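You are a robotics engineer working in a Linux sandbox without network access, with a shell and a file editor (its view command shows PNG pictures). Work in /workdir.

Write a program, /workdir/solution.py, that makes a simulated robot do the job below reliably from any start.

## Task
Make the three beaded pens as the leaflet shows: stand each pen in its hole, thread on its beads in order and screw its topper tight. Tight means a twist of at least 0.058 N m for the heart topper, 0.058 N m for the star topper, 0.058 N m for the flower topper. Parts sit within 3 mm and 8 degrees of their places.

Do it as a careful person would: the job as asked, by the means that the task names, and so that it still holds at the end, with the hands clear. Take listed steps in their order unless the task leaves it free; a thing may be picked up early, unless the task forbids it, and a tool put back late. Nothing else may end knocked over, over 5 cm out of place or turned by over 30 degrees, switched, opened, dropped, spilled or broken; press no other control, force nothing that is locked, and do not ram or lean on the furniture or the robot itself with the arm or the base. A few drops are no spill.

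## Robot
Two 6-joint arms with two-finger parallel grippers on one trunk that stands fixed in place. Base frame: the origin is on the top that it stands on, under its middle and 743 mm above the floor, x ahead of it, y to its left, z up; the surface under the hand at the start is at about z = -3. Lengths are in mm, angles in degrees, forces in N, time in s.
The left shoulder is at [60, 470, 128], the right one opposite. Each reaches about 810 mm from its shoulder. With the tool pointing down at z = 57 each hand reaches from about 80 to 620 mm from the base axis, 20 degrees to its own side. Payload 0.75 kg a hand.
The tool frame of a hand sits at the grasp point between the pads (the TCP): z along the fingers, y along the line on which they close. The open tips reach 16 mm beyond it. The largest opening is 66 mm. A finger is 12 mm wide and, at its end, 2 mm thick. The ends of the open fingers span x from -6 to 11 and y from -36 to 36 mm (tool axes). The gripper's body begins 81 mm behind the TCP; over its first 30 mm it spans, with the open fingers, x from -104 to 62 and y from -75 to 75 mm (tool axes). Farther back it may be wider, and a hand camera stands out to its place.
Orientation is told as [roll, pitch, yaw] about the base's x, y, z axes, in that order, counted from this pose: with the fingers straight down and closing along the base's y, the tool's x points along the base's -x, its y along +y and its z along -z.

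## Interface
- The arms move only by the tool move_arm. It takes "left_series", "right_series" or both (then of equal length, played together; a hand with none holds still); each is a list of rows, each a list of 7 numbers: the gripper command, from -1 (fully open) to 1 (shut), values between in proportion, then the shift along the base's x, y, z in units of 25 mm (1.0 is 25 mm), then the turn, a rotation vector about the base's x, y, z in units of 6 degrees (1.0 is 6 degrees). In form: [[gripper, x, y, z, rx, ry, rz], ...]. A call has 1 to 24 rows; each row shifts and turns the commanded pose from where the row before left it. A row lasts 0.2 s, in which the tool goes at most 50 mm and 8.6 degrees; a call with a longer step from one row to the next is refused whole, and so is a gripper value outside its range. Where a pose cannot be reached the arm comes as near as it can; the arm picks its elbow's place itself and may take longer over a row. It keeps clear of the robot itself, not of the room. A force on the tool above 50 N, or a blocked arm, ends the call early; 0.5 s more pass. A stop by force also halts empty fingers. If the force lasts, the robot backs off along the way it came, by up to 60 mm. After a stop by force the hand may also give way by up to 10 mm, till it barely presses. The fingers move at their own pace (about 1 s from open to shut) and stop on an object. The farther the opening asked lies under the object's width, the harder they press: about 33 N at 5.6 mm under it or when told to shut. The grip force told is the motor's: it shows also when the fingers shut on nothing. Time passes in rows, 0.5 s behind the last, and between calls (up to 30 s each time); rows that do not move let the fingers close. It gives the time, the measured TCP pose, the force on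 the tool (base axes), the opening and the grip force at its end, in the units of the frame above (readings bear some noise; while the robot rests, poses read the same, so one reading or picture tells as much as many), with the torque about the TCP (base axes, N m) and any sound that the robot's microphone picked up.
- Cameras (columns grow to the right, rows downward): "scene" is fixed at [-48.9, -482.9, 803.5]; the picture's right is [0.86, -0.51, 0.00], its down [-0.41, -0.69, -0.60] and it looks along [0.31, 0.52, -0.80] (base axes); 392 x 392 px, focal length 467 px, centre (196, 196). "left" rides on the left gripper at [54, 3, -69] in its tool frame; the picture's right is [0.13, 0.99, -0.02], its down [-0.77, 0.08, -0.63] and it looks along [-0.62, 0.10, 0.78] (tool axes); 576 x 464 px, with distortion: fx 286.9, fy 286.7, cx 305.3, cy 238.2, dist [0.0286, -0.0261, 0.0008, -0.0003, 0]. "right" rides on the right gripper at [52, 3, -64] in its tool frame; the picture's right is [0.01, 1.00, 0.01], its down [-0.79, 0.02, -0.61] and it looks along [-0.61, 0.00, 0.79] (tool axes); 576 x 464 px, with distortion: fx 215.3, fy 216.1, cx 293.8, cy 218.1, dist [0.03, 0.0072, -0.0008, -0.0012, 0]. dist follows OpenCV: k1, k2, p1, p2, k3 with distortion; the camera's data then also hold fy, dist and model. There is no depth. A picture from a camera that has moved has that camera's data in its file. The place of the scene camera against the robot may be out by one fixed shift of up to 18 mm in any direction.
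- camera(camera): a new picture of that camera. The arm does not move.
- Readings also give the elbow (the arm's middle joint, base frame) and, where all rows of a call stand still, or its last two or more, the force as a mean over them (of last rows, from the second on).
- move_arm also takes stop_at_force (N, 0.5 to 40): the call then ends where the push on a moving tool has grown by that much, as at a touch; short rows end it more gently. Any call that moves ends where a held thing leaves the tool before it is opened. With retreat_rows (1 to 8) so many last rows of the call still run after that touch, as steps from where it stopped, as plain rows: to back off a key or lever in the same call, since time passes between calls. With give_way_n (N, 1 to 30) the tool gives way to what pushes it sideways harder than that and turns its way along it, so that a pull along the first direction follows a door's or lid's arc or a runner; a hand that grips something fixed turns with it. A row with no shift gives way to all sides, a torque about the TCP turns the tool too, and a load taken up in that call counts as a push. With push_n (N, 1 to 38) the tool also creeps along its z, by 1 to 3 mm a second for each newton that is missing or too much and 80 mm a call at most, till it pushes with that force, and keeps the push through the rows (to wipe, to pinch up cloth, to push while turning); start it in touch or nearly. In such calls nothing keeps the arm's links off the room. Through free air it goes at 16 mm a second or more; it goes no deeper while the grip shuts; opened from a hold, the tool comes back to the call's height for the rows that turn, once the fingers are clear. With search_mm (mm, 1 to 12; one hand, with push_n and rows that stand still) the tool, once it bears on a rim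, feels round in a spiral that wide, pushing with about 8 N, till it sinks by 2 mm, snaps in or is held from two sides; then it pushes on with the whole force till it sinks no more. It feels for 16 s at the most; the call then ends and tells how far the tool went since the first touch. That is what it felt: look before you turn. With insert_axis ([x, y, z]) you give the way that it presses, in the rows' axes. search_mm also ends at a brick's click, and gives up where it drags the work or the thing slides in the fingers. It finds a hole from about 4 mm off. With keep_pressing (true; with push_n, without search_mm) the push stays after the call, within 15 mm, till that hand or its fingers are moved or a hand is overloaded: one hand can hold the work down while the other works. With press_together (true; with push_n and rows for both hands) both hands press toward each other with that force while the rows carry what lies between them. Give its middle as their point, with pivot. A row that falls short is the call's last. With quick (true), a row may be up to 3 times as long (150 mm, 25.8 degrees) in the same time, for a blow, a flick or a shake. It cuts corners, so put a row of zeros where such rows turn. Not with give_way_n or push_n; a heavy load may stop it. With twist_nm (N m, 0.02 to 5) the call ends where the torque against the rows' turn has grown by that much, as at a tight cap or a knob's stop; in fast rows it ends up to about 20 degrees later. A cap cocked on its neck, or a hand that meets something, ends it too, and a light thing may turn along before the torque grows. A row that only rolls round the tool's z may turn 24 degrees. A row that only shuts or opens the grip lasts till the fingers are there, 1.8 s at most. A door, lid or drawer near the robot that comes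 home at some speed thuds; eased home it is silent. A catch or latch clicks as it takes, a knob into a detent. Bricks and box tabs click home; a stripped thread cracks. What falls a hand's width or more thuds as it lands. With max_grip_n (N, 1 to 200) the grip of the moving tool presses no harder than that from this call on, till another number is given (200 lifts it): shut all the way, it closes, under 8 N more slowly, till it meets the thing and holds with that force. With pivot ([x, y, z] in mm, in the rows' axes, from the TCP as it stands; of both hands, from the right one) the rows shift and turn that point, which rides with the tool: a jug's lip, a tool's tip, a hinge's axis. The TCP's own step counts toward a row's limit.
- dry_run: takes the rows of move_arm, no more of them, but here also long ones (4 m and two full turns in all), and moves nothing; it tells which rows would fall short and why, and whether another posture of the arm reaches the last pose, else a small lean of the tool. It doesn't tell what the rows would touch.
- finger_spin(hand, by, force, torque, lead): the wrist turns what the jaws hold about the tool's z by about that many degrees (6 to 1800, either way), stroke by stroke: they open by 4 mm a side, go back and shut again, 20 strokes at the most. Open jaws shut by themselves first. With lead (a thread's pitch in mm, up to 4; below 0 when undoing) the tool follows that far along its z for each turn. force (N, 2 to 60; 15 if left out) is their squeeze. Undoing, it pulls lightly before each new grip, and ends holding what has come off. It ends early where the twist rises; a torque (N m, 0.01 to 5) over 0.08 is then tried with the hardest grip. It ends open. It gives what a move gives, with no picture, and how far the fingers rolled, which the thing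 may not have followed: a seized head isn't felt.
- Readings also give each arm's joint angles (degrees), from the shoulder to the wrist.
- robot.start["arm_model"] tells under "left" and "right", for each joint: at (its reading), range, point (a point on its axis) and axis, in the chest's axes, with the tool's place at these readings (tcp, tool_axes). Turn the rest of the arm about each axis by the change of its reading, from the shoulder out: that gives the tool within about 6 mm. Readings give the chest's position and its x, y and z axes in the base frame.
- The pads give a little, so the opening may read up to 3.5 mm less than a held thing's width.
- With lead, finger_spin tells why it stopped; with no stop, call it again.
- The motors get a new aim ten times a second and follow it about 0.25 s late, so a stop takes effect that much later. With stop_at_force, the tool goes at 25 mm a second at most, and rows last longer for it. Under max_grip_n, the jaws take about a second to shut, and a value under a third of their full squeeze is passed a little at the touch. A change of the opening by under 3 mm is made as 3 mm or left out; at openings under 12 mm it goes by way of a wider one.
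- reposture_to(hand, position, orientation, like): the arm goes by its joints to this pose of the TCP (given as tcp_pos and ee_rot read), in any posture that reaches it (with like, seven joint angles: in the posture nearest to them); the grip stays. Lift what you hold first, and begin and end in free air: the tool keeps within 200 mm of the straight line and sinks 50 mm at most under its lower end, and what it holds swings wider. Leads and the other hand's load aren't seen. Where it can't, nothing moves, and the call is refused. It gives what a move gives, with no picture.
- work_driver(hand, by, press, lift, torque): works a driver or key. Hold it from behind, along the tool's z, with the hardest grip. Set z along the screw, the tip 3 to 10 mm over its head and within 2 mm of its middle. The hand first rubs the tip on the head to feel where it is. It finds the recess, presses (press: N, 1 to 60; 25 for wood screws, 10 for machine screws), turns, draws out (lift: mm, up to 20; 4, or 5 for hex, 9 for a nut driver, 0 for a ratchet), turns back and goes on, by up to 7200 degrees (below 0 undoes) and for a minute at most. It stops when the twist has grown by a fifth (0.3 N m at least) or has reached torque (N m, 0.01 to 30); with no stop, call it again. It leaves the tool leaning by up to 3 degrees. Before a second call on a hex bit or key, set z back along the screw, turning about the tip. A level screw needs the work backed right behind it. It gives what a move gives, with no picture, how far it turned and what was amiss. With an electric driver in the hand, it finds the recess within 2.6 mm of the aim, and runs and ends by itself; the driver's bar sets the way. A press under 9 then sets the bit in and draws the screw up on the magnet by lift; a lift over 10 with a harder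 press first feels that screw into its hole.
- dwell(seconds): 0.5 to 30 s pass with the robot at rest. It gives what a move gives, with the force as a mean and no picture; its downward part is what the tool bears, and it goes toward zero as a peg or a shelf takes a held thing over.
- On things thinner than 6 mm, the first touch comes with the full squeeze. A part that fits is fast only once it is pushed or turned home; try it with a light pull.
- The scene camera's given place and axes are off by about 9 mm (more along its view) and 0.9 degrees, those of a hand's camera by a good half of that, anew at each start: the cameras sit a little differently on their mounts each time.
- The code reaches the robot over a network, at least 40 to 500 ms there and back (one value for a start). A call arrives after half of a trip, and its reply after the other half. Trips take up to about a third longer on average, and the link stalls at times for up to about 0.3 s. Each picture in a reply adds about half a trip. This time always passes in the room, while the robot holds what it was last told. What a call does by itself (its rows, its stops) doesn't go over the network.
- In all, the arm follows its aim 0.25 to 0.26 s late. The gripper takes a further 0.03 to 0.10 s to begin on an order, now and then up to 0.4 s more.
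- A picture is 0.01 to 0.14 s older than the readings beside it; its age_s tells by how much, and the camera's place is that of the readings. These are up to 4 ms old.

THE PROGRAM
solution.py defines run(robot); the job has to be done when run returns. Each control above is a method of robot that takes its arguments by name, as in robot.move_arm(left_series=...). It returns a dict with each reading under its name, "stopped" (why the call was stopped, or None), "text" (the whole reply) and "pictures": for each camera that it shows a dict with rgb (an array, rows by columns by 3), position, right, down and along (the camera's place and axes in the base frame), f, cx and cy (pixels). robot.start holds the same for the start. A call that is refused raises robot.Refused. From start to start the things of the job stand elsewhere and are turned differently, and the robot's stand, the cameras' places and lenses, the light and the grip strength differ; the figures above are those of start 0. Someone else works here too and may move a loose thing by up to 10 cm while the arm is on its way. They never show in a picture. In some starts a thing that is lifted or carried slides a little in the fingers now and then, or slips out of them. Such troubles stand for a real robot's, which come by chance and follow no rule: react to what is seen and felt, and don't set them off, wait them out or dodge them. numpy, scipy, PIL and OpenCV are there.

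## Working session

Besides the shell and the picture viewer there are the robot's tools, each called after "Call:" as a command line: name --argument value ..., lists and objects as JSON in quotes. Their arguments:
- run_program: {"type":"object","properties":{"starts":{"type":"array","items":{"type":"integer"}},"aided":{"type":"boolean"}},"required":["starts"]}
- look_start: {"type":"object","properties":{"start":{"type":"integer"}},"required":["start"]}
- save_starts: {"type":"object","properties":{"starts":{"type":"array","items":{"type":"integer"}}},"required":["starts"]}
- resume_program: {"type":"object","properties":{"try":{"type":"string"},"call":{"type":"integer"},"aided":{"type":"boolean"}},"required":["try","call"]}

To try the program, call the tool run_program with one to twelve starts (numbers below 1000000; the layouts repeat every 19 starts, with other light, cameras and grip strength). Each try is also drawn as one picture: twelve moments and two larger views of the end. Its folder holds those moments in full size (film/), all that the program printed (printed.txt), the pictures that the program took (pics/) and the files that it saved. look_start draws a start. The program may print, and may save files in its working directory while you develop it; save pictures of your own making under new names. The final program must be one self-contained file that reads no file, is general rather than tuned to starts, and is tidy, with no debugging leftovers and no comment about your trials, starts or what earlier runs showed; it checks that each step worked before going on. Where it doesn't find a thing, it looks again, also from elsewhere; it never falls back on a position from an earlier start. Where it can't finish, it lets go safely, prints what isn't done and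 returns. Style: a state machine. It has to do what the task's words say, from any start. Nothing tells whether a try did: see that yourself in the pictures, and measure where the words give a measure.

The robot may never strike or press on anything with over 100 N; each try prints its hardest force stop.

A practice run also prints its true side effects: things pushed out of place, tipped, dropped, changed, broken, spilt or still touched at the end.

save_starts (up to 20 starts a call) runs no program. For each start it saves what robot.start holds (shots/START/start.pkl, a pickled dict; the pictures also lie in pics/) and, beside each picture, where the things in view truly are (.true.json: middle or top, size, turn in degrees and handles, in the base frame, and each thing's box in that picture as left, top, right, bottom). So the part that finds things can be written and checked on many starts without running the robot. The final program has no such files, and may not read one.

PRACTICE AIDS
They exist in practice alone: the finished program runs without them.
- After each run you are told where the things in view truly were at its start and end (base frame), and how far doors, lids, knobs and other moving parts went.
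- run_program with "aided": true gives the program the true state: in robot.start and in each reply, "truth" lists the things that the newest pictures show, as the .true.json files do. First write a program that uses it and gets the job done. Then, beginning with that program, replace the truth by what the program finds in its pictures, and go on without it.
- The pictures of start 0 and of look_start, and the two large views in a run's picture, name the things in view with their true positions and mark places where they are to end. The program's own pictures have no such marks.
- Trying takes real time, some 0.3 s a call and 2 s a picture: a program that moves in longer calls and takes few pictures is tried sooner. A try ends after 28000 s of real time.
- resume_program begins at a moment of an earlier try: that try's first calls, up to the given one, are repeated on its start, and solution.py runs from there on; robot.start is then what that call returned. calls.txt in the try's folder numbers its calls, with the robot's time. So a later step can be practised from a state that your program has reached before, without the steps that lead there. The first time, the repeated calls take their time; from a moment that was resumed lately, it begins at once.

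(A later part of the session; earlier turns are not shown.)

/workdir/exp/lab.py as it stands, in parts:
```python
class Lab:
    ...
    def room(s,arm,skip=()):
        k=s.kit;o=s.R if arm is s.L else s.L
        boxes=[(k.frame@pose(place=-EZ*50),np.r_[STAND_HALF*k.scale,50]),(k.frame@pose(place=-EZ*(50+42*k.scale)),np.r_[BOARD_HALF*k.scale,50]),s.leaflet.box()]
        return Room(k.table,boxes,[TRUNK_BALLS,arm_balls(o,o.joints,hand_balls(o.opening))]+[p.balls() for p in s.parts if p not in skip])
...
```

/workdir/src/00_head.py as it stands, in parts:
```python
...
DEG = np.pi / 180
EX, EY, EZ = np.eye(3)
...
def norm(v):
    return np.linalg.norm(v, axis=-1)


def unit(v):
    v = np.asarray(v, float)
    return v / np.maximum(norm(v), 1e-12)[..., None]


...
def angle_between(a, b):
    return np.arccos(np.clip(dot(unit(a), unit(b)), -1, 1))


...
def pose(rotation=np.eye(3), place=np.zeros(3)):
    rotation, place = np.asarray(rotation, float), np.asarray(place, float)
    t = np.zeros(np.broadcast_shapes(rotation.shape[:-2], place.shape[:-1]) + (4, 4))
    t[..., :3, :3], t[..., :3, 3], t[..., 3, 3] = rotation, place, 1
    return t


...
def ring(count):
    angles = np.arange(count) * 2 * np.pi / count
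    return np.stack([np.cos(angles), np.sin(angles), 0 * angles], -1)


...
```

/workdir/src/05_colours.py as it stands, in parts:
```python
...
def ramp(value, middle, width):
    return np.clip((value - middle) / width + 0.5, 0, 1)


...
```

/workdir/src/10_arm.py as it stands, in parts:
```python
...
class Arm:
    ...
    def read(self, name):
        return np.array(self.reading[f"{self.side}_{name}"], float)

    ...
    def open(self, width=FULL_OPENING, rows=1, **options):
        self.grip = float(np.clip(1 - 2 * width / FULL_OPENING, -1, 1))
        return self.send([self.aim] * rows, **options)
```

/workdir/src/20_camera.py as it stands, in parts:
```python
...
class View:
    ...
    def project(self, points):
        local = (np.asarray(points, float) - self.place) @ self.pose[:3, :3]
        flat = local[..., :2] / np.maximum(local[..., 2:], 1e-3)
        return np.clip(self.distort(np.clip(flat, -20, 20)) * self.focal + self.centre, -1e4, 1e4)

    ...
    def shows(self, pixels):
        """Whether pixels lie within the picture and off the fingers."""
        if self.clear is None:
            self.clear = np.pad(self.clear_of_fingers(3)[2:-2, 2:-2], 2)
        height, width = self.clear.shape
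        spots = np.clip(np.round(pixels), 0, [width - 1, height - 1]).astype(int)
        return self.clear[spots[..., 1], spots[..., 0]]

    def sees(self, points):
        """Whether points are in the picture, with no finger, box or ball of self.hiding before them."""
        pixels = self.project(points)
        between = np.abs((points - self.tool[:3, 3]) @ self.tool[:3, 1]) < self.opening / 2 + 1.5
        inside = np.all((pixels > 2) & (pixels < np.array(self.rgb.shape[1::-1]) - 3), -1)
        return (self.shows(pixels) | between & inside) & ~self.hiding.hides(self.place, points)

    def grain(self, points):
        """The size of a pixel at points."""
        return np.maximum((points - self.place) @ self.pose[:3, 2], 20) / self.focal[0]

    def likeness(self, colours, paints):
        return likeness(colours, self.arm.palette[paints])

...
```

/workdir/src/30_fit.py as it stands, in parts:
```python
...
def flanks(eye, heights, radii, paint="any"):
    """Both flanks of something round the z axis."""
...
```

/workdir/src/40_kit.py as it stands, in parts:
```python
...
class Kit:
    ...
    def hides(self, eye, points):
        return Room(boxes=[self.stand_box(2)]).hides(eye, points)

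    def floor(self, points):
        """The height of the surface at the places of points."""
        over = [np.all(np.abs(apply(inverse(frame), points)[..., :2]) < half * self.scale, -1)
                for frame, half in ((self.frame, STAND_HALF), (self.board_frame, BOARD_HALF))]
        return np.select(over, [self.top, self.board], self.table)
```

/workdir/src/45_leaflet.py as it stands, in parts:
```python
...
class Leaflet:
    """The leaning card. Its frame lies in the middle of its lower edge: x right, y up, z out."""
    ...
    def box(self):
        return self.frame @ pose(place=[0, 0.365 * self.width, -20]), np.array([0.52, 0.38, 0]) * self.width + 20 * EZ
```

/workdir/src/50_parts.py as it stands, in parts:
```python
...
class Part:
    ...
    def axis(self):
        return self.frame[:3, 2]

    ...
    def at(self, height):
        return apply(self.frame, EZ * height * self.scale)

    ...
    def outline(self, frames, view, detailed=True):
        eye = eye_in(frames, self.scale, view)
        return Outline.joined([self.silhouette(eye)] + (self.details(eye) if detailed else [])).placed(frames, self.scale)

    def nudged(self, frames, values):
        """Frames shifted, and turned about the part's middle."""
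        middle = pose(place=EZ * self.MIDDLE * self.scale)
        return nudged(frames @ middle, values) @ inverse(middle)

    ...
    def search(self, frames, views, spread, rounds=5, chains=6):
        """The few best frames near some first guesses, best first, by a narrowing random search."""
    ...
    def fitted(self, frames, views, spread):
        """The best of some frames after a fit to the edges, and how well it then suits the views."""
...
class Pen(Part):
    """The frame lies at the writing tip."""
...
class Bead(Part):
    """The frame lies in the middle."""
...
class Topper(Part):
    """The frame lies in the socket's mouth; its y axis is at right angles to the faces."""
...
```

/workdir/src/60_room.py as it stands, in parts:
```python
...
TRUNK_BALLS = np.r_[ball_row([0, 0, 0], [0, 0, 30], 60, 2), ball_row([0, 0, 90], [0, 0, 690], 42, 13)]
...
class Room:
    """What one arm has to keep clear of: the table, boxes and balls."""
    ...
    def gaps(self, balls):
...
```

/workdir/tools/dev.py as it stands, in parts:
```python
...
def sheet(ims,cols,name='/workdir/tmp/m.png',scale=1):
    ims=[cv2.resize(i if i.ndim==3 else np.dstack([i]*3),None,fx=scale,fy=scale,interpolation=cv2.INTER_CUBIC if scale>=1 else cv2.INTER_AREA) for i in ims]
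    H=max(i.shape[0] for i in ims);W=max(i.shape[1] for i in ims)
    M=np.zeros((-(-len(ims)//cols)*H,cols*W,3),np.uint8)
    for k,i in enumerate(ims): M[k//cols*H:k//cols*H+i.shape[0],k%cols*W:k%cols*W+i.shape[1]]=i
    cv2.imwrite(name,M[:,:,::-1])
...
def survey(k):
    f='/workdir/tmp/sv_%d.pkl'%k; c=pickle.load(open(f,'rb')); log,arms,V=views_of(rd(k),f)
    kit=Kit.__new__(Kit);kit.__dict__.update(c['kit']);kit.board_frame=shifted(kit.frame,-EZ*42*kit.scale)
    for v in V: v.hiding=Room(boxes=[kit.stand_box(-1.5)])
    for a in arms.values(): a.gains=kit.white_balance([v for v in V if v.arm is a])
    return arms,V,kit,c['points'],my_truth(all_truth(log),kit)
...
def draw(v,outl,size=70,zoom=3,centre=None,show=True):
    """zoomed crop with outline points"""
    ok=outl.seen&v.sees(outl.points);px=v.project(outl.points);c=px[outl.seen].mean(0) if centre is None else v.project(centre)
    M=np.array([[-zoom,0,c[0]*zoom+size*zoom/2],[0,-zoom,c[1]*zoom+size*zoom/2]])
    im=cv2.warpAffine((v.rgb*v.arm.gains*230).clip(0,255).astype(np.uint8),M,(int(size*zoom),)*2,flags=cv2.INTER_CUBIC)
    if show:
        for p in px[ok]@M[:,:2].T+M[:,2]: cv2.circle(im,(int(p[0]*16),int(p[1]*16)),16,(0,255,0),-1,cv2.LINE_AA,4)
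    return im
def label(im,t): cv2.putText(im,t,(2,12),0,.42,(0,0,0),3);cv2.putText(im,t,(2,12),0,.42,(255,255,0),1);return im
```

```bash
cd /workdir && cat src/40_kit.py src/45_leaflet.py src/50_parts.py src/60_room.py
```

```text
# --------------------------------------------------------------------------- the board and the stand

HOLE_PITCH, HOLE_RADIUS = 68.0, 6.2
STAND_HALF, STAND_HEIGHT = np.array([32.0, 105.0]), 42.0
BOARD_HALF, BOARD_HEIGHT = np.array([110.0, 290.0]), 12.0


def hole_rays(view):
    """Rays to the dark spots that have a hole's size at about the stand's height."""
    light = cv2.GaussianBlur(view.rgb.max(2), (0, 0), 0.8)
    around = cv2.morphologyEx(light, cv2.MORPH_CLOSE, np.ones((31, 31), np.uint8))
    _, labels, stats, centres = cv2.connectedComponentsWithStats((light < 0.5 * around).astype(np.uint8))
    likely = (stats[:, 4] > 8) & (stats[:, 4] < 900) & view.shows(centres) & (view.rays(centres)[:, 2] < -0.4)
    for label in np.flatnonzero(likely):
        spot = view.on_plane(np.argwhere(labels == label)[:, ::-1], 50 * EZ)
        widths = 4 * np.sqrt(np.abs(np.linalg.eigvalsh(np.cov(spot[:, :2].T))))
        if 8.5 < widths.min() and widths.max() < 16:
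            yield view.place, unit(spot.mean(0) - view.place), spot.mean(0)


class Kit:
    """Where the stand and its board are. The frame lies on the stand, at its middle hole."""

    def __init__(self, views):
        holes = self.find_holes(views)
        along = holes[0] - holes[2]
        self.frame = pose(about(2, np.arctan2(-along[0], along[1])), holes.mean(0))
        self.scale = norm(along) / 2 / HOLE_PITCH
        fit = Fit(views, self.outline, [2, 2, 2, 0.01, 0.01, 0.02, 0.01])
        if fit.share < 0.6:
            raise Setback("the stand does not match its pictures")
        self.frame, self.scale = nudged(self.frame, fit.values), self.scale + fit.values[6]
        self.board_frame = self.frame @ pose(place=-EZ * STAND_HEIGHT * self.scale)

    @staticmethod
    def find_holes(views):
        found = [ray for view in views for ray in hole_rays(view)]
        if len(found) < 6:
            raise Setback("the stand's holes are not to be seen")
        origins, rays, spots = np.moveaxis(found, 1, 0)
        near, holes = norm(spots[:, None] - spots) < 12, []
        while near.sum(1).max() >= 2 and len(holes) < 8:
            group = near[near.sum(1).argmax()].copy()
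            holes.append(meet(origins[group], rays[group]))
            near[group] = near[:, group] = False
        for three in itertools.combinations(holes, 3):
            a, b, c = sorted(three, key=lambda hole: -hole[1])
            if norm(a + c - 2 * b) < 8 and abs(norm(a - c) / 2 / HOLE_PITCH - 1) < 0.15:
                return np.array([a, b, c])
        raise Setback("the stand's holes are not to be seen")

    @staticmethod
    def stand_outline(frames, scale, view):
        eye = eye_in(frames, scale, view)
        holes = [circle(eye, EY * k * HOLE_PITCH, HOLE_RADIUS, 16) for k in (1, 0, -1)]
        foot, facing = rectangle(eye, STAND_HALF, 0.6 - STAND_HEIGHT, 6)
        return Outline.joined([*holes, rectangle(eye, STAND_HALF, 0, 16)[0], foot.only(facing)]).placed(frames, scale)

    def outline(self, values, view):
        frame, scale = nudged(self.frame, values), self.scale + values[6]
        board, facing = rectangle(eye_in(frame, scale, view), BOARD_HALF, -STAND_HEIGHT - 0.4, 16)
        board = board.placed(frame, scale)
        return Outline.joined([self.stand_outline(frame, scale, view),
                               board.only(~facing & ~self.hides(view.place, board.points))])

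    def white_balance(self, views):
        """The gains with which these views show the board as a middle grey."""
        spots = self.spot(np.c_[np.random.default_rng(0).uniform(-1, 1, (400, 2)) * BOARD_HALF, [-STAND_HEIGHT] * 400])
        greys = []
        for view in views:
            pixels = view.project(spots)
            greys.append(view.colours(pixels)[view.shows(pixels) & ~self.hides(view.place, spots)])
        return (views[0].arm.gains * 0.5 / np.median(np.concatenate(greys), 0)).astype(np.float32)

    def levelling(self):
        """The small turn about the stand that makes its top level."""
        pivot = pose(place=self.frame[:3, 3])
        return pivot @ pose(swing(self.frame[:3, 2], EZ)) @ inverse(pivot)

    @property
    def top(self):
        return self.frame[2, 3]

    @property
    def board(self):
        return self.top - STAND_HEIGHT * self.scale

    @property
    def table(self):
        return self.board - BOARD_HEIGHT * self.scale

    def spot(self, local):
        return apply(self.frame, np.multiply(local, self.scale))

    def local(self, points):
        return apply(inverse(self.frame), points) / self.scale

    def hole(self, index):
        """The mouth of a hole, counted from the left."""
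        return self.spot(EY * (1 - index) * HOLE_PITCH)

    def stand_box(self, margin=0.0):
        half = np.r_[STAND_HALF, STAND_HEIGHT] * self.scale
        return self.frame @ pose(place=-EZ * half[2]), half + margin

    def board_box(self):
        return self.board_frame @ pose(place=-EZ * 50), np.r_[BOARD_HALF * self.scale, 50]

    def hides(self, eye, points):
        return Room(boxes=[self.stand_box(2)]).hides(eye, points)

    def floor(self, points):
        """The height of the surface at the places of points."""
        over = [np.all(np.abs(apply(inverse(frame), points)[..., :2]) < half * self.scale, -1)
                for frame, half in ((self.frame, STAND_HALF), (self.board_frame, BOARD_HALF))]
        return np.select(over, [self.top, self.board], self.table)


# --------------------------------------------------------------------------- the leaflet

class Leaflet:
    """The leaning card. Its frame lies in the middle of its lower edge: x right, y up, z out."""

    def __init__(self, points, kit):
        local = kit.local(points)
        points = points[(np.abs(local[:, 0] - 265) < 135) & (np.abs(local[:, 1]) < 400)
                        & (np.abs(points[:, 2] - kit.table - 155) < 145)]
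        if len(points) < 60:
            raise Setback("the leaflet is not to be seen")
        trios = points[np.random.default_rng(0).integers(len(points), size=(300, 3))]
        normals = unit(np.cross(trios[:, 1] - trios[:, 0], trios[:, 2] - trios[:, 0]))
        flat = (np.abs(dot(points - trios[:, :1], normals[:, None])) < 2) & (norm(normals) > 0.5)[:, None]
        points = points[flat[flat.sum(1).argmax()]]
        middle = points.mean(0)
        out = np.linalg.svd(points - middle, full_matrices=False)[2][2]
        out = -out * np.sign(out[0])
        right = unit(np.cross(EZ, out))
        up = np.cross(out, right)
        foot = middle - up * (middle[2] - kit.table) / up[2]
        sideways = (points - foot) @ right
        self.frame = pose(np.c_[right, up, out], foot + right * (sideways.min() + sideways.max()) / 2)
        self.width = np.ptp(sideways) + 25

    def box(self):
        return self.frame @ pose(place=[0, 0.365 * self.width, -20]), np.array([0.52, 0.38, 0]) * self.width + 20 * EZ


# --------------------------------------------------------------------------- the parts

class Part:
    """A loose part. The z axis of its frame points up once it is fitted."""

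    BALLS = np.zeros((0, 4))    # its rough shape
    MIDDLE = 0.0                # height of the middle of its coloured body
    LYING = 0.0                 # height of its axis where it lies on a surface

    def __init__(self, colour, scale):
        self.colour, self.scale, self.frame = colour, scale, None

    def __str__(self):
        return f"{self.colour} {type(self).__name__.lower()}"

    @property
    def axis(self):
        return self.frame[:3, 2]

    @property
    def middle(self):
        return self.at(self.MIDDLE)

    def at(self, height):
        return apply(self.frame, EZ * height * self.scale)

    def balls(self, frame=None):
        return moved_balls(self.frame if frame is None else frame, self.BALLS * self.scale)

    def silhouette(self, eye):
        """The outer edges of its coloured pieces, in its own frame and size."""
        raise NotImplementedError

    def details(self, eye):
        """Further edges that help a close fit."""
        return []

    def outline(self, frames, view, detailed=True):
        eye = eye_in(frames, self.scale, view)
        return Outline.joined([self.silhouette(eye)] + (self.details(eye) if detailed else [])).placed(frames, self.scale)

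    def nudged(self, frames, values):
        """Frames shifted, and turned about the part's middle."""
        middle = pose(place=EZ * self.MIDDLE * self.scale)
        return nudged(frames @ middle, values) @ inverse(middle)

    def resting(self, spot):
        """The ways in which it may rest with its middle over a spot of a surface."""
        axes = about(2, np.arange(0, 360, 15) * DEG) @ about(0, 90 * DEG)
        return pose(axes, spot + (EZ * self.LYING - axes[..., 2] * self.MIDDLE) * self.scale)

    def match(self, frames, views, step=1.3):
        """For each of some frames, how well the views show the part there, from 0 to 1."""
        total, count = 0.0, 0.0
        for view in views:
            points, outward, seen, paints = self.outline(frames, view, False)
            offset = outward * max(step, 1.3 * view.grain(points.reshape(-1, 3)[0]))
            inner, outer = view.colours(view.project(points - offset)), view.colours(view.project(points + offset))
            score = view.likeness(inner, paints) * (0.2 + 0.8 * ramp(contrast(inner, outer), 0.08, 0.12))
            if self.colour != "white":
                score = score * (1 - 0.6 * view.likeness(outer, paints))
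            visible = view.sees(points)
            total = total + np.sum(seen * np.where(visible, score, 0.1), -1)
            count = count + np.sum(seen * np.where(visible, 1, 0.3), -1)
        return total / np.maximum(count, 1)

    def search(self, frames, views, spread, rounds=5, chains=6):
        """The few best frames near some first guesses, best first, by a narrowing random search."""
        rng = np.random.default_rng(0)
        frames = frames[np.argsort(-self.match(frames, views, 2.2))[:chains]]
        for narrowing in 0.62 ** np.arange(rounds):
            steps = rng.normal(size=(len(frames), 30, 6)) * spread * narrowing
            steps[:, 0] = 0
            tried = self.nudged(np.repeat(frames, 30, 0), steps.reshape(-1, 6))
            scores = self.match(tried, views, max(2.2 * narrowing, 0.9)).reshape(-1, 30)
            frames = tried[np.arange(len(frames)) * 30 + scores.argmax(1)][np.argsort(-scores.max(1))]
        return frames

    def fitted(self, frames, views, spread):
        """The best of some frames after a fit to the edges, and how well it then suits the views."""
        results = []
        for k, frame in enumerate(frames):
            if not any(self.same(frame, earlier) for earlier in frames[:k]):
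                fit = Fit(views, lambda values, view: self.outline(self.nudged(frame, values), view),
                          spread, (3, 2, 1.5))
                better = self.nudged(frame, fit.values)
                results.append((better, float(fit.share + self.match(better, views)) / 2))
        return max(results, key=lambda result: result[1])

    def same(self, frame, other):
        return norm(self.balls(frame) - self.balls(other)).max() < 5


class Pen(Part):
    """The frame lies at the writing tip."""

    CONE, BARREL, COLLAR, LENGTH = 10.0, 80.5, 83.5, 142.5      # heights at which its pieces end
    RADIUS, ROD_RADIUS = 6.0, 1.5
    MIDDLE, LYING = 45.0, RADIUS
    BALLS = np.r_[[[0, 0, 3, 3]], ball_row(12 * EZ, 78 * EZ, RADIUS, 12), ball_row(86 * EZ, 141 * EZ, 1.8, 12)]

    def silhouette(self, eye):
        near = dot(ring(12), unit(eye * [1, 1, 0])) > 0.4
        return Outline.joined([flanks(eye, np.linspace(self.CONE + 2, self.BARREL - 2, 12), self.RADIUS, self.colour),
                               circle(eye, self.CONE * EZ, self.RADIUS, 12, -99 * EZ, self.colour).only(near),
                               circle(eye, self.BARREL * EZ, self.RADIUS, 12, 99 * EZ, self.colour).only(near)])

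    def details(self, eye):
        return [flanks(eye, np.linspace(self.COLLAR + 3, self.LENGTH - 1, 20), self.ROD_RADIUS)]


class Bead(Part):
    """The frame lies in the middle."""

    RADIUS, HEIGHT, MOUTH = 9.5, 18.0, 3.4
    LYING = 9.2
    BALLS = np.array([[0, 0, 0, RADIUS]])

    def silhouette(self, eye):
        toward, near = unit(eye), self.RADIUS / np.maximum(norm(eye), 20)[..., None]
        side = unit(np.cross(toward, [0.53, 0.31, 0.79]))
        spokes = ring(28)[:, :1] * side + ring(28)[:, 1:2] * np.cross(toward, side)
        outward = toward * near + spokes * np.sqrt(1 - near ** 2)
        return Outline.of(self.RADIUS * outward, outward, True, self.colour)

    def resting(self, spot):
        return pose(place=spot + EZ * self.LYING * self.scale)[None]


def heart_shape():
    t = np.linspace(0, 2 * np.pi, 40, endpoint=False)
    t = t + 0.38 * np.sin(2 * t) * np.abs(np.cos(t))
    rise = 13 * np.cos(t) - 5 * np.cos(2 * t) - 2 * np.cos(3 * t) - np.cos(4 * t)
    return np.c_[13.6 * np.sin(t) ** 3, 0 * t, 22.9 + 0.85 * rise]


def star_shape():
    corners = ring(10)[:, [1, 2, 0]] * np.resize([15.0, 7.5], (10, 1)) + 21 * EZ
    return np.linspace(corners, np.roll(corners, -1, 0), 4, endpoint=False, axis=1).reshape(-1, 3)


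def flower_shape():
    petals = 9 + 4.5 * np.abs(np.cos(np.arange(48) * np.pi / 8))
    return ring(48)[:, [1, 2, 0]] * petals[:, None] + 22.5 * EZ


class Topper(Part):
    """The frame lies in the socket's mouth; its y axis is at right angles to the faces."""

    SOCKET, SOCKET_RADIUS, HALF_THICKNESS = 8.5, 5.5, 6.0
    MIDDLE, LYING = 21.0, HALF_THICKNESS
    # By colour: the name, the face's outline and the height at which it is widest.
    KINDS = {"red": ("heart", heart_shape(), 26.3), "yellow": ("star", star_shape(), 25.6),
             "orange": ("flower", flower_shape(), 27.0)}

    def __init__(self, colour, scale):
        super().__init__(colour, scale)
        self.name, self.corners, self.widest = self.KINDS[colour]
        self.width = np.ptp(self.corners[:, 0]) * scale
        following = np.roll(self.corners, -1, 0)
        self.edge, self.tangents = (self.corners + following) / 2, unit(following - self.corners)
        self.normals = np.cross(self.tangents, EY)
        spokes = self.corners - self.MIDDLE * EZ
        self.bearings, self.reaches = np.arctan2(spokes[:, 0], spokes[:, 2]), norm(spokes)
        rim_balls = self.corners[::4] - 5 * unit(spokes[::4])
        self.BALLS = np.r_[ball_row(5 * EZ, self.MIDDLE * EZ, 6, 3), np.c_[rim_balls, [5.5] * len(rim_balls)]]

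    def __str__(self):
        return f"{self.name} topper"

    def passes(self, eye, points):
        """Whether the camera's rays through points pass the body by."""
        rays = eye - points
        slope = rays / np.where(np.abs(rays[..., 1:2]) < 1, 1, rays[..., 1:2])
        free = True
        for y in np.linspace(-1, 1, 4) * self.HALF_THICKNESS:
            spot = points + slope * (y - points[..., 1:2]) - self.MIDDLE * EZ
            reach = np.interp(np.arctan2(spot[..., 0], spot[..., 2]), self.bearings, self.reaches, period=2 * np.pi)
            free = free & (np.hypot(spot[..., 0], spot[..., 2]) > reach)
        return free

    def face_edges(self, eye, outer):
        """The faces' edges that bound the body's picture, or the near face's edges within it."""
        near = np.where(eye[..., 1:2] > 0, 1, -1) * EY
        turned_to = dot(self.normals, unit(eye - self.edge))
        face = np.where(turned_to[..., None] > 0, -near, near) if outer else near
        points = self.edge + face * self.HALF_THICKNESS
        if outer:
            return rim(eye, points, self.tangents, self.normals + face,
                       self.passes(eye, points + 0.8 * self.normals), self.colour)
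        return rim(eye, points, self.tangents, self.normals, (turned_to > 0.25) & (np.abs(unit(eye)[..., 1]) > 0.3))

    def silhouette(self, eye):
        turned_to = dot(self.normals, eye - self.edge) > 0
        outward = self.normals + np.roll(self.normals, 1, 0)
        ends = ((turned_to != np.roll(turned_to, 1, -1)) & (self.reaches > 11) & (self.corners[:, 2] > 12)
                & (np.abs(unit(eye)[..., 1]) < 0.75))
        mouth = (dot(ring(12), eye) > 0) == (eye[..., 2] > 0)
        socket = Outline.joined([flanks(eye, np.linspace(1, self.SOCKET - 1.5, 4), self.SOCKET_RADIUS, "brass"),
                                 circle(eye, 0, self.SOCKET_RADIUS, 12, -EZ, "brass").only(mouth)])
        return Outline.joined([self.face_edges(eye, True), socket.only(self.passes(eye, socket.points)),
                               rim(eye, self.corners, EY, outward, ends, self.colour)])

    def details(self, eye):
        return [self.face_edges(eye, False)]

    def resting(self, spot):
        return np.r_[super().resting(spot), pose(about(2, np.arange(0, 180, 20) * DEG), spot)]


# --------------------------------------------------------------------------- keeping clear of things

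def finger_balls():
    balls = []
    for z in (15.2, 13, 10, 6, 1, -5, -12, -21, -32, -45, -60):
        x0, x1, y0, y1 = (np.interp(-z, -FINGER_SECTIONS[:, 0], column) for column in FINGER_SECTIONS[:, 1:].T)
        radius, y = (y1 - y0) / 2, (y0 + y1) / 2
        balls.append(ball_row([x0 + 0.8 * radius, y, z], [x1 - 0.8 * radius, y, z], radius, 3))
    return np.concatenate(balls)


FINGER_BALLS = finger_balls()
BODY_BALLS = np.r_[ball_row([0, -60, -88], [0, 60, -88], 28, 5), ball_row([-4, -30, -114], [-4, 30, -114], 39, 2),
                   ball_row([50, 0, -82], [46, 0, -112], 19, 2), ball_row([-88, 0, -118], [-55, 0, -125], 36, 2),
                   ball_row([0, 0, -155], [0, 0, -205], 45, 2)]
TRUNK_BALLS = np.r_[ball_row([0, 0, 0], [0, 0, 30], 60, 2), ball_row([0, 0, 90], [0, 0, 690], 42, 13)]


def hand_balls(opening):
    finger = FINGER_BALLS + [0, opening / 2, 0, 0]
    return np.r_[finger, finger * [1, -1, 1, 1], BODY_BALLS]


def arm_balls(arm, q, carried):
    """Balls round the forearm and round what is fixed in the tool frame, for rows of joint angles."""
    elbow, wrist, tool = arm.links.chain(q)
    forearm = apply(arm.base, np.linspace(wrist, elbow, 7, axis=-2)[..., 1:, :])
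    forearm = np.concatenate([forearm, np.full(forearm.shape[:-1] + (1,), 48.0)], -1)
    return np.concatenate([moved_balls(arm.base @ tool, carried), forearm], -2)


class Room:
    """What one arm has to keep clear of: the table, boxes and balls."""

    def __init__(self, table=-np.inf, boxes=(), balls=()):
        self.table, self.balls = table, np.concatenate([np.zeros((0, 4)), *balls])
        self.boxes = [(inverse(frame), half) for frame, half in boxes]

    def hides(self, eye, points):
        """Whether a box or ball lies between an eye and points."""
        hidden = np.zeros(points.shape[:-1], bool)
        for back, half in self.boxes:
            hidden |= crosses_box(apply(back, eye), apply(back, points), half)
        flat = points.reshape(-1, 3)
        middle = flat.mean(0)
        aside = norm(across(self.balls[:, :3] - eye, unit(middle - eye))) - self.balls[:, 3]
        return hidden | crosses_balls(eye, points, self.balls[aside < norm(flat - middle).max()])

    def clearance(self, balls):
        """The least gap that each set of balls leaves."""
        sets = balls.reshape((-1,) + balls.shape[-2:])
        gaps = [self.gaps(sets[k:k + 20]).min(-1) for k in range(0, len(sets), 20)]
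        return np.concatenate(gaps + [np.zeros(0)]).reshape(balls.shape[:-2])

    def gaps(self, balls):
        centres = balls[..., :3].reshape(-1, 3)
        gaps = centres[:, 2] - self.table
        for back, half in self.boxes:
            beyond = np.abs(apply(back, centres)) - half
            gaps = np.minimum(gaps, norm(np.maximum(beyond, 0)) + np.minimum(beyond.max(-1), 0))
        near = self.balls[np.all((self.balls[:, :3] > centres.min(0) - 70 - self.balls[:, 3:])
                                 & (self.balls[:, :3] < centres.max(0) + 70 + self.balls[:, 3:]), 1)]
        if len(near):
            gaps = np.minimum(gaps, (cdist(centres, near[:, :3]) - near[:, 3]).min(1))
        return gaps.reshape(balls.shape[:-1]) - balls[..., 3]

    def passable(self, arm, corners, carried, margin):
        """Whether a joint path keeps its margin, which near the path's ends may be as small as it is there."""
        steps = [int(np.abs(b - a) @ [550, 550, 400, 200, 200, 100] / 12) + 2 for a, b in zip(corners, corners[1:])]
        path = np.concatenate([np.linspace(a, b, n) for a, b, n in zip(corners, corners[1:], steps)])
        balls = arm_balls(arm, path, carried)
        gaps = self.clearance(balls)
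        along = np.append(0, np.cumsum(norm(np.diff(balls[:, 0, :3], axis=0))))
        allowed = np.minimum(gaps[0] + 0.15 * along, gaps[-1] + 0.15 * (along[-1] - along)) - 3
        return np.all(gaps >= np.minimum(allowed, margin))

    def route(self, arm, goal, carried):
        """The corners of a free joint path from where the arm is to goal."""
        start, rng = arm.joints, np.random.default_rng(0)
        low, high = sorted(arm.forward(np.array([start, goal]))[:, 2, 3])
        ways = [[]] + [[arm.raised(start, z), arm.raised(goal, z)] for z in (low + 40, high + 30, 170, 240, 320)]
        for margin in (14, 7):
            for vias in ways:
                if self.passable(arm, [start, *vias, goal], carried, margin):
                    return [*vias, goal]
        for _ in range(40):
            ends = [arm.raised(q, rng.uniform(low, 330), rng.uniform(0, 120)) for q in (start, goal)]
            between = np.mean(ends + [arm.rest], 0) + rng.normal(size=6) * 0.2
            if np.isfinite(arm.solve(arm.forward(between))).all():
                vias = [ends[0], between, ends[1]]
                if self.passable(arm, [start, *vias, goal], carried, 8):
                    return [*vias, goal]
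        raise Setback(f"the {arm.side} arm finds no free way")
```

```bash
cd /workdir && cat exp/proxy.py exp/survey.py exp/lab.py tools/dev.py tools/prep.py
```

```text
import pickle,time,os,sys
np.set_printoptions(suppress=True,linewidth=200,precision=2)
class Proxy:
    def __init__(s,r): s.r=r; s.start=r.start; s.Refused=r.Refused; s.log=[('start',{},s.slim(r.start),'')]; s.note=''; s.truth={}; s.take(r.start)
    def slim(s,rep): return {k:v for k,v in rep.items() if k not in('left','right','scene')}
    def take(s,rep):
        if rep.get('truth'): s.truth=rep['truth']
    def __getattr__(s,n):
        def f(**kw):
            rep=getattr(s.r,n)(**kw); s.log.append((n,kw,s.slim(rep),s.note)); s.take(rep); return rep
        return f
    def save(s): pickle.dump(s.log,open('log.pkl','wb'))
def cof(s,m):
    g=cv2.cvtColor(s.rgb,cv2.COLOR_RGB2GRAY)
    dark=cv2.morphologyEx((cv2.blur(g,(3,3))<60).astype(np.uint8),cv2.MORPH_OPEN,np.ones((15,15),np.uint8))
    return 1-cv2.dilate(dark,np.ones((15,15),np.uint8))
if not hasattr(View,'clear_of_fingers'): View.clear_of_fingers=cof
SURVEY=[(250,350,250,0,-10,0),(390,330,280,0,-3,0),(400,170,285,0,-5,15),(370,30,265,0,-3,30),(290,40,200,0,15,20),(290,70,200,20,50,0),(260,150,200,40,20,0),
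 (200,60,210,0,-15,10),(150,220,210,-10,-18,0),(250,200,130,50,0,0),(310,200,150,90,10,0),(300,100,150,70,35,0),(330,50,140,5,30,10),(290,100,150,-25,10,15),(280,250,170,30,30,-20)]
def spot(a,x,y,z,hd,pt,ln): return a.solve(pose(tool_axes(-a.outward*hd*DEG,pt*DEG,-a.outward*ln*DEG),[x,a.outward*y,z]))
def home(a): return spot(a,250,380,280,0,0,0)
def setup(robot):
    arms={h:Arm(robot,h) for h in SIDES}
    for a in arms.values(): a.set_aim(home(a))
    c=Calibration(list(arms.values())); robot.note='survey'
    for a in arms.values():
        for s in SURVEY:
            st=a.move([spot(a,*s)])
            if st: print('stop',s,st)
            c.add(a.look())
        a.move([home(a)])
    c.solve(); robot.note=''
    pickle.dump({'start':robot.slim(robot.start),**{h:(a.offsets,a.mount,a.base) for h,a in arms.items()}},open('cal.pkl','wb'))
    if 0: print('cal',len(c.errors),np.median(c.errors).round(2),np.sqrt(np.diag(c.spread))[:12]*np.r_[[57]*6,1,1,1,57,57,57],len(robot.log))
    return arms
def run(robot):
    robot=Proxy(robot)
    try: main(robot)
    finally: robot.save()
def thing(robot,name,near=None):
    T=[t for t in robot.truth if t['name']==name]
    return T[0] if near is None else min(T,key=lambda t:norm(np.array(t['centre'])-near))
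def eye_pose(a,target,dist,heading,pitch,lean=0,off=15):
    """tool pose whose camera sees target dist away, off degrees from the tool's z"""
    R=tool_axes(heading*DEG,pitch*DEG,lean*DEG); d=R@[-np.sin(off*DEG),0,np.cos(off*DEG)]
    return pose(R,np.asarray(target)-d*dist-R@a.eye[:3,3])
def goto(a,T,up=0,**kw):
    q=a.solve(T)
    if np.isnan(q).any(): print('unreachable',T[:3,3]); return False
    via=[a.solve(shifted(a.tool,[0,0,up])),a.solve(shifted(T,[0,0,up]))] if up else []
    st=a.move([v for v in via if not np.isnan(v).any()]+[q],**kw)
    if st: print('stop',st)
    return True
class Lab:
    """experiments with true positions"""
    def __init__(s,robot,saved=None):
        s.robot=robot
        if saved:
            c=pickle.load(open(saved,'rb')); now=robot.start; robot.start=c['start']
            s.arms={h:Arm(robot,h) for h in SIDES}
            for h,a in s.arms.items():
                a.offsets,a.mount,a.base=c[h]; a.reading=now; a.aim=a.read_pose()
            s.kit=Kit.__new__(Kit);s.kit.__dict__.update(c['kit']); P=c['points']
            pickle.dump(c,open('cal.pkl','wb'))
        s.leaflet=Leaflet(P,s.kit); s.parts=[]; s.L,s.R=s.arms['left'],s.arms['right']; s.held={}
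    def room(s,arm,skip=()):
        k=s.kit;o=s.R if arm is s.L else s.L
        boxes=[(k.frame@pose(place=-EZ*50),np.r_[STAND_HALF*k.scale,50]),(k.frame@pose(place=-EZ*(50+42*k.scale)),np.r_[BOARD_HALF*k.scale,50]),s.leaflet.box()]
        return Room(k.table,boxes,[TRUNK_BALLS,arm_balls(o,o.joints,hand_balls(o.opening))]+[p.balls() for p in s.parts if p not in skip])
    def go(s,arm,T):
        q=arm.solve(T) if np.ndim(T)==2 else T
        if np.isnan(q).any(): raise Setback('unreachable')
        h=s.held.get(arm.side);c=hand_balls(arm.opening)
        if h: c=np.r_[c,h[0].balls(h[1])]
        st=arm.move(s.room(arm,[h[0]] if h else []).route(arm,q,c))
        if st: print('stop',st)
    def say(s,arm,tag,T=None):
        print(len(s.robot.log)-1,tag,'tcp',arm.tool[:3,3],'' if T is None else 'err %s'%(arm.tool[:3,3]-T[:3,3]),'F',arm.read('force'),'M',arm.read('moment'),'w',arm.opening,arm.read('grip_force'),arm.reading.get('sound') or '',arm.reading['stopped'] or '')
    def true(s,name,near):
        T=[t for t in s.robot.truth if t['name']==name]
        if not T: print('no',name); return
        t=min(T,key=lambda t:norm(np.array(t['centre'])+s.d-near)); print('   true',name,np.array(t['centre'])+s.d,'yaw',t['yaw'],'tilt',t['tilt'],np.array(t['foot_top_z'])+s.d[2]); return t
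    def watch(s,arm,target,dists=(150,180,210,250),hds=(60,50,70,40),pts=(45,35,55)):
        room=s.room(arm)
        for d in dists:
            for hd in hds:
                for pt in pts:
                    q=arm.solve(eye_pose(arm,target,d,-arm.outward*hd,pt,0,28))
                    if np.isfinite(q).all() and room.clearance(arm_balls(arm,q,hand_balls(66)))>12: s.go(arm,q); return
        print('no vantage')
    def best(s,arm,tools,carried,skip=(),ups=(0,25)):
        room=s.room(arm,skip);sc=np.full(len(tools),1e9)
        for u in ups:
            q=arm.solve(shifted(tools,u*EZ));ok=np.isfinite(q).all(1);c=np.full(len(tools),-99.)
            c[ok]=np.minimum(room.clearance(arm_balls(arm,q[ok],carried)),6)-np.abs(q[ok,3])-.5*np.abs(q[ok,5])-3*np.maximum(1-q[ok,2],0)-3*np.maximum(.6-q[ok,4],0);sc=np.minimum(sc,c)
        print('best',sc.max().round(1),sc.argmax());return tools[sc.argmax()]
"""offline helpers: loads src/*.py into this namespace"""
import glob,pickle,sys,time,os,json
for _f in sorted(glob.glob('/workdir/src/*.py')): exec(compile(open(_f).read(),_f,'exec'))
np.set_printoptions(suppress=True,linewidth=200,precision=2)
class FakeRobot:
    def __init__(s,start): s.start=start
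def old_views(run):
    log=pickle.load(open(run+'/log.pkl','rb')); r=FakeRobot(log[0]); arms={h:Arm(r,h) for h in SIDES}; V=[]
    for d in log:
        if 'left_tcp_pos' in d:
            for a in arms.values(): a.reading=d
        if d['tag']=='cam' and d['cam']!='scene':
            v=View(d['pictures'][d['cam']],arms[d['cam']]); v.note=d['note']; V.append(v)
    return log,arms,V
def views_of(run,cal=None):
    """all hand views of a logged run, calibrated with the run's cal.pkl"""
    log=pickle.load(open(run+'/log.pkl','rb'))
    cal=cal or run+'/cal.pkl'
    c=pickle.load(open(cal,'rb')) if os.path.exists(cal) else None
    r=FakeRobot(c['start'] if c else log[0][2]); arms={h:Arm(r,h) for h in SIDES}; V=[]
    if c:
        for h in SIDES: arms[h].offsets,arms[h].mount,arms[h].base=(c[h]+(np.eye(4),))[:3]
    for n,kw,d,note in log:
        if 'left_tcp_pos' in d:
            for a in arms.values(): a.reading=d
        if n=='camera' and kw['camera']!='scene':
            v=View(d['pictures'][kw['camera']],arms[kw['camera']]); v.note=note; v.truth=d.get('truth'); V.append(v)
    return log,arms,V
def sheet(ims,cols,name='/workdir/tmp/m.png',scale=1):
    ims=[cv2.resize(i if i.ndim==3 else np.dstack([i]*3),None,fx=scale,fy=scale,interpolation=cv2.INTER_CUBIC if scale>=1 else cv2.INTER_AREA) for i in ims]
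    H=max(i.shape[0] for i in ims);W=max(i.shape[1] for i in ims)
    M=np.zeros((-(-len(ims)//cols)*H,cols*W,3),np.uint8)
    for k,i in enumerate(ims): M[k//cols*H:k//cols*H+i.shape[0],k%cols*W:k%cols*W+i.shape[1]]=i
    cv2.imwrite(name,M[:,:,::-1])
def ortho(v,origin,ex,ey,w,h,res):
    """picture resampled on a plane; origin at the middle, ex to the right, ey down"""
    a,b=np.meshgrid((np.arange(int(w/res))+.5)*res-w/2,(np.arange(int(h/res))+.5)*res-h/2)
    px=v.project(np.asarray(origin)+a[...,None]*np.asarray(ex)+b[...,None]*np.asarray(ey)).astype(np.float32)
    return cv2.remap(v.rgb,px[...,0],px[...,1],cv2.INTER_CUBIC)
def grid(im,w,h,res,step,x0=0,y0=0,sx=1,sy=1):
    im=im.copy();o=im.copy()
    for t in np.arange(-(w/2//step)*step,w/2,step):
        u=int((t+w/2)/res);cv2.line(o,(u,0),(u,im.shape[0]),(0,255,255),1);cv2.putText(im,'%g'%(x0+sx*t),(u+1,10),0,0.33,(255,255,0))
    for t in np.arange(-(h/2//step)*step,h/2,step):
        u=int((t+h/2)/res);cv2.line(o,(0,u),(im.shape[1],u),(0,255,255),1);cv2.putText(im,'%g'%(y0+sy*t),(0,u-1),0,0.33,(255,255,0))
    return cv2.addWeighted(im,.78,o,.22,0)
def rd(k): return '/workdir/runs/%s_start%d'%('010' if k<10 else '011',k)
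def all_truth(log):
    out=[]
    for n,kw,d,note in log:
        for t in d.get('truth') or []:
            if not any(o['name']==t['name'] and norm(np.subtract(o['centre'],t['centre']))<4 for o in out): out.append(t)
    return out
def survey(k):
    f='/workdir/tmp/sv_%d.pkl'%k; c=pickle.load(open(f,'rb')); log,arms,V=views_of(rd(k),f)
    kit=Kit.__new__(Kit);kit.__dict__.update(c['kit']);kit.board_frame=shifted(kit.frame,-EZ*42*kit.scale)
    for v in V: v.hiding=Room(boxes=[kit.stand_box(-1.5)])
    for a in arms.values(): a.gains=kit.white_balance([v for v in V if v.arm is a])
    return arms,V,kit,c['points'],my_truth(all_truth(log),kit)
def my_truth(T,kit):
    st=[t for t in T if t['name']=='pen stand'][0]; d=kit.frame[:3,3]-[*st['centre'][:2],(st['centre'][2]+21*kit.scale+st['foot_top_z'][1]+st['foot_top_z'][0]+42*kit.scale)/3]
    return [dict(t,centre=np.array(t['centre'])+d) for t in T if 'centre' in t]
def draw(v,outl,size=70,zoom=3,centre=None,show=True):
    """zoomed crop with outline points"""
    ok=outl.seen&v.sees(outl.points);px=v.project(outl.points);c=px[outl.seen].mean(0) if centre is None else v.project(centre)
    M=np.array([[-zoom,0,c[0]*zoom+size*zoom/2],[0,-zoom,c[1]*zoom+size*zoom/2]])
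    im=cv2.warpAffine((v.rgb*v.arm.gains*230).clip(0,255).astype(np.uint8),M,(int(size*zoom),)*2,flags=cv2.INTER_CUBIC)
    if show:
        for p in px[ok]@M[:,:2].T+M[:,2]: cv2.circle(im,(int(p[0]*16),int(p[1]*16)),16,(0,255,0),-1,cv2.LINE_AA,4)
    return im
def label(im,t): cv2.putText(im,t,(2,12),0,.42,(0,0,0),3);cv2.putText(im,t,(2,12),0,.42,(255,255,0),1);return im
"""kit + levelled views for the surveys -> tmp/sv_K.pkl"""
exec(open('/workdir/tools/dev.py').read())
TT=pickle.load(open('/workdir/tmp/truths.pkl','rb'))
for k in map(int,sys.argv[1:]):
    log,arms,V=views_of(rd(k))
    for a in arms.values(): a.offsets=np.zeros(6);a.mount=np.eye(4);a.base=np.eye(4)
    t=time.time()
    c=Calibration(list(arms.values()))
    for v in V: v.locate();c.add(v)
    c.solve();t1=time.time()
    kit=Kit(V); L=kit.levelling()
    for a in arms.values(): a.base=L@a.base
    kit.frame=L@kit.frame; P=apply(L,c.points)
    near=(np.abs(P[:,2]-kit.table)<5)&(P[:,0]>60)&(P[:,0]<500)&(np.abs(P[:,1])<400)
    print(k,'s %.3f'%kit.scale,'obs',len(c.errors),'err %.2f'%np.median(c.errors),'tab',near.sum(),'%.2f'%(np.median(P[near,2])-kit.table),'sd',np.sqrt(np.diag(c.spread))[6:9],np.sqrt(np.diag(c.spread))[24:27],'chi',np.abs(c.values/c.PRIOR).max().round(1),'gap',np.std(c.difference(c.poses,c.predicted(c.values)).reshape(-1,6),0)*[1,1,1,57,57,57],'%.1f %.1f'%(t1-t,time.time()-t1),flush=True)
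    for a in arms.values(): a.base=L@a.base
    pickle.dump({'start':log[0][2],**{h:(a.offsets,a.mount,a.base) for h,a in arms.items()},'kit':kit.__dict__,'points':P},open('/workdir/tmp/sv_%d.pkl'%k,'wb'))
```

View /workdir/start0/pics/000_scene.png

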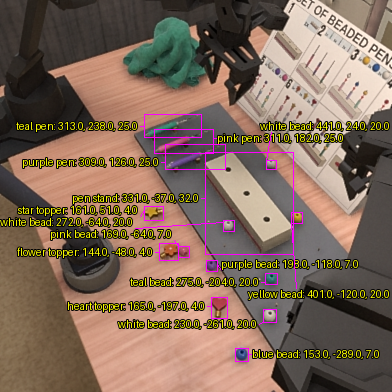

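```bash
cd /workdir && cat > src/55_chart.py <<'EOF'

# --------------------------------------------------------------------------- finding parts

def best_views(views, point, count):
    """A few of the views that show the surroundings of a point: sharp ones, from different sides."""
    around = point + np.r_[12 * ring(6), [[0, 0, 0]]]
    worth = np.array([view.sees(around).mean() ** 3 / view.grain(point) for view in views])
    sides = unit([view.place - point for view in views])
    chosen = []
    while len(chosen) < count and worth.max() > 0.01:
        best = worth.argmax()
        chosen.append(views[best])
        worth = worth * np.minimum(0.2 + angle_between(sides, sides[best]) / (40 * DEG), 1)
        worth[best] = 0
    return chosen


class Chart:
    """A map of the paints that some views show just above the work surface."""

    CELL = 3.0

    def __init__(self, kit, room, views=()):
        x, y = np.meshgrid(np.arange(-120, 660, self.CELL), np.arange(-660, 660, self.CELL), indexing="ij")
        self.spots = np.stack([x, y, 0 * x], -1)
        self.spots[..., 2] = kit.floor(self.spots)
        self.open = room.gaps(np.concatenate([self.spots + 9 * EZ, 0 * x[..., None]], -1)) > 0
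        self.paints, self.weight = np.zeros(x.shape + (len(PAINTS),), np.float32), np.zeros(x.shape, np.float32)
        self.views = []
        for view in views:
            self.add(view)

    def add(self, view):
        points = self.spots + 9 * EZ
        away = points - view.place
        seen = self.open & (norm(away) < 520) & (-unit(away)[..., 2] > 0.42) & (away @ view.pose[:3, 2] > 40)
        seen[seen] = view.shows(view.project(points[seen]))
        if seen.any():
            seen[seen] = ~view.hiding.hides(view.place, points[seen])
        if seen.any():
            colours = view.colours(view.project(points))[seen]
            suits = view.likeness(colours[:, None], np.arange(len(PAINTS)))
            suits[:, PAINT["white"]] *= ramp(colours.min(-1), 0.6, 0.12)
            weight = np.minimum(view.grain(points[seen]) ** -2.0, 3) * unit(away[seen])[:, 2] ** 2
            self.paints[seen] += suits * weight[:, None]
            self.weight[seen] += weight
            self.views.append(view)

    def peaks(self, colour, count):
        """The spots at which a paint shows most."""
        share = self.paints[..., PAINT[colour]] / np.maximum(self.weight, 1e-3)
        blob = ndimage.gaussian_filter(share, 1.6) - 0.8 * ndimage.gaussian_filter(share, 7)
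        found = (blob == ndimage.maximum_filter(blob, 5)) & (blob > 0.05)
        return self.spots[found][np.argsort(-blob[found])[:count]]

    def sightings(self, part, count):
        """Frames at which a part may lie, each with its score, best first."""
        results = []
        for spot in self.peaks(part.colour, count):
            views = best_views(self.views, spot + 9 * EZ, 4)
            if views:
                results.append(part.found(part.resting(spot), views))
        return sorted(results, key=lambda result: -result[1])

EOF
python3 - <<'EOF'
import re
p='/workdir/src/50_parts.py'; s=open(p).read()
s=s.replace('''    def same(self, frame, other):''','''    def found(self, guesses, views):
        """Its frame near some first guesses, and how well that suits the views."""
        return self.fitted(self.search(guesses, views, self.SPREAD)[:3], views, self.SPREAD)

    def same(self, frame, other):''')
s=s.replace('''    LYING = 0.0                 # height of its axis where it lies on a surface
''','''    LYING = 0.0                 # height of its axis where it lies on a surface
    SPREAD = np.zeros(6)        # how far a first guess at its frame may be off
''')
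s=s.replace('''    MIDDLE, LYING = 45.0, RADIUS
''','''    MIDDLE, LYING, CRADLED = 45.0, RADIUS, 15.0
    SPREAD = np.array([3, 3, 14, 0.08, 0.08, 1e-6])
''')
s=s.replace('''        return [flanks(eye, np.linspace(self.COLLAR + 3, self.LENGTH - 1, 20), self.ROD_RADIUS)]
''','''        return [flanks(eye, np.linspace(self.COLLAR + 3, self.LENGTH - 1, 20), self.ROD_RADIUS)]

    def resting(self, spot):
        return np.r_[super().resting(spot), super().resting(spot + EZ * (self.CRADLED - self.LYING) * self.scale)]

    def found(self, guesses, views):
        frame = self.search(guesses, views, self.SPREAD)[0]
        return self.fitted([frame, self.nudged(frame, np.r_[0, 0, 0, np.pi, 0, 0])], views, self.SPREAD)
''')
s=s.replace('''    LYING = 9.2
''','''    LYING = 9.2
    SPREAD = np.array([3, 3, 3, 1e-6, 1e-6, 1e-6])
''')
s=s.replace('''    MIDDLE, LYING = 21.0, HALF_THICKNESS
''','''    MIDDLE, LYING = 21.0, HALF_THICKNESS
    SPREAD = np.array([2.5, 2.5, 2.5, 0.2, 0.15, 0.15])
''')
open(p,'w').write(s)
EOF
cat > tools/t_find.py <<'EOF'
exec(open('/workdir/tools/dev.py').read())
COL={'heart':'red','star':'yellow','flower':'orange'}
for k in map(int,sys.argv[1:]):
    arms,V,kit,P,T=survey(k); t0=time.time()
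    lf=Leaflet(P,kit); room=Room(boxes=[lf.box()],balls=[TRUNK_BALLS])
    ch=Chart(kit,room,V); t1=time.time(); ims=[];out=[]
    for part in [Pen(c,kit.scale) for c in('pink','purple','teal')]+[Topper(c,kit.scale) for c in COL.values()]+[Bead(c,kit.scale) for c in('white','red','pink','blue','purple','yellow','teal')]:
        S=ch.sightings(part,8 if part.colour=='white' else 4)
        tr=[t for t in T if t['name']==str(part)]
        o=str(part)+':'
        for f,sc in S:
            part.frame=f; c=part.at({'Pen':71.25,'Bead':0,'Topper':17}[type(part).__name__])
            d=min([norm(c-t['centre']) for t in tr]+[999]); t=min(tr,key=lambda t:norm(c-t['centre']))
            o+=' %.2f(%.1f)'%(sc,d) if d<8 else ' %.2f'%sc
            if d<8 and not isinstance(part,Bead): o+='[%.0f]'%((np.degrees(np.arctan2(part.axis[1],part.axis[0]))+90-t['yaw']+180)%360-180)
        part.frame=S[0][0]
        for v in best_views(V,part.middle,2): ims.append(label(draw(v,part.outline(part.frame,v),*((200,1) if isinstance(part,Pen) else (66.7,3))),str(part)))
        out.append(o)
    print(k,'%.1f %.1f'%(t1-t0,time.time()-t1));print('\n'.join(out))
    sheet(ims,7)
EOF
python3 tools/t_find.py 0
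```

```text
0 0.9 10.1
pink pen: 0.81(1.9)[180] 0.76(1.8)[180] 0.16 0.15
purple pen: 0.79(2.0)[180] 0.68(2.1)[-180] 0.22 0.13
teal pen: 0.79(1.1)[180] 0.78(1.2)[180] 0.24 0.13
heart topper: 0.67(0.7)[0] 0.29 0.10 0.09
star topper: 0.36 0.30(2.5)[169] 0.22 0.21
flower topper: 0.72(2.0)[-0] 0.20 0.19 0.15
white bead: 0.87(0.8) 0.83(0.6) 0.77(1.2) 0.40 0.31 0.26 0.21 0.20
red bead: 0.96(0.7) 0.34 0.09 0.09
pink bead: 0.73(0.5) 0.26 0.24 0.19
blue bead: 0.72(0.2) 0.39 0.28 0.19
purple bead: 0.79(0.1) 0.24 0.23 0.22
yellow bead: 0.93(0.7) 0.32 0.14 0.12
teal bead: 0.93(0.9) 0.25 0.25 0.09
```

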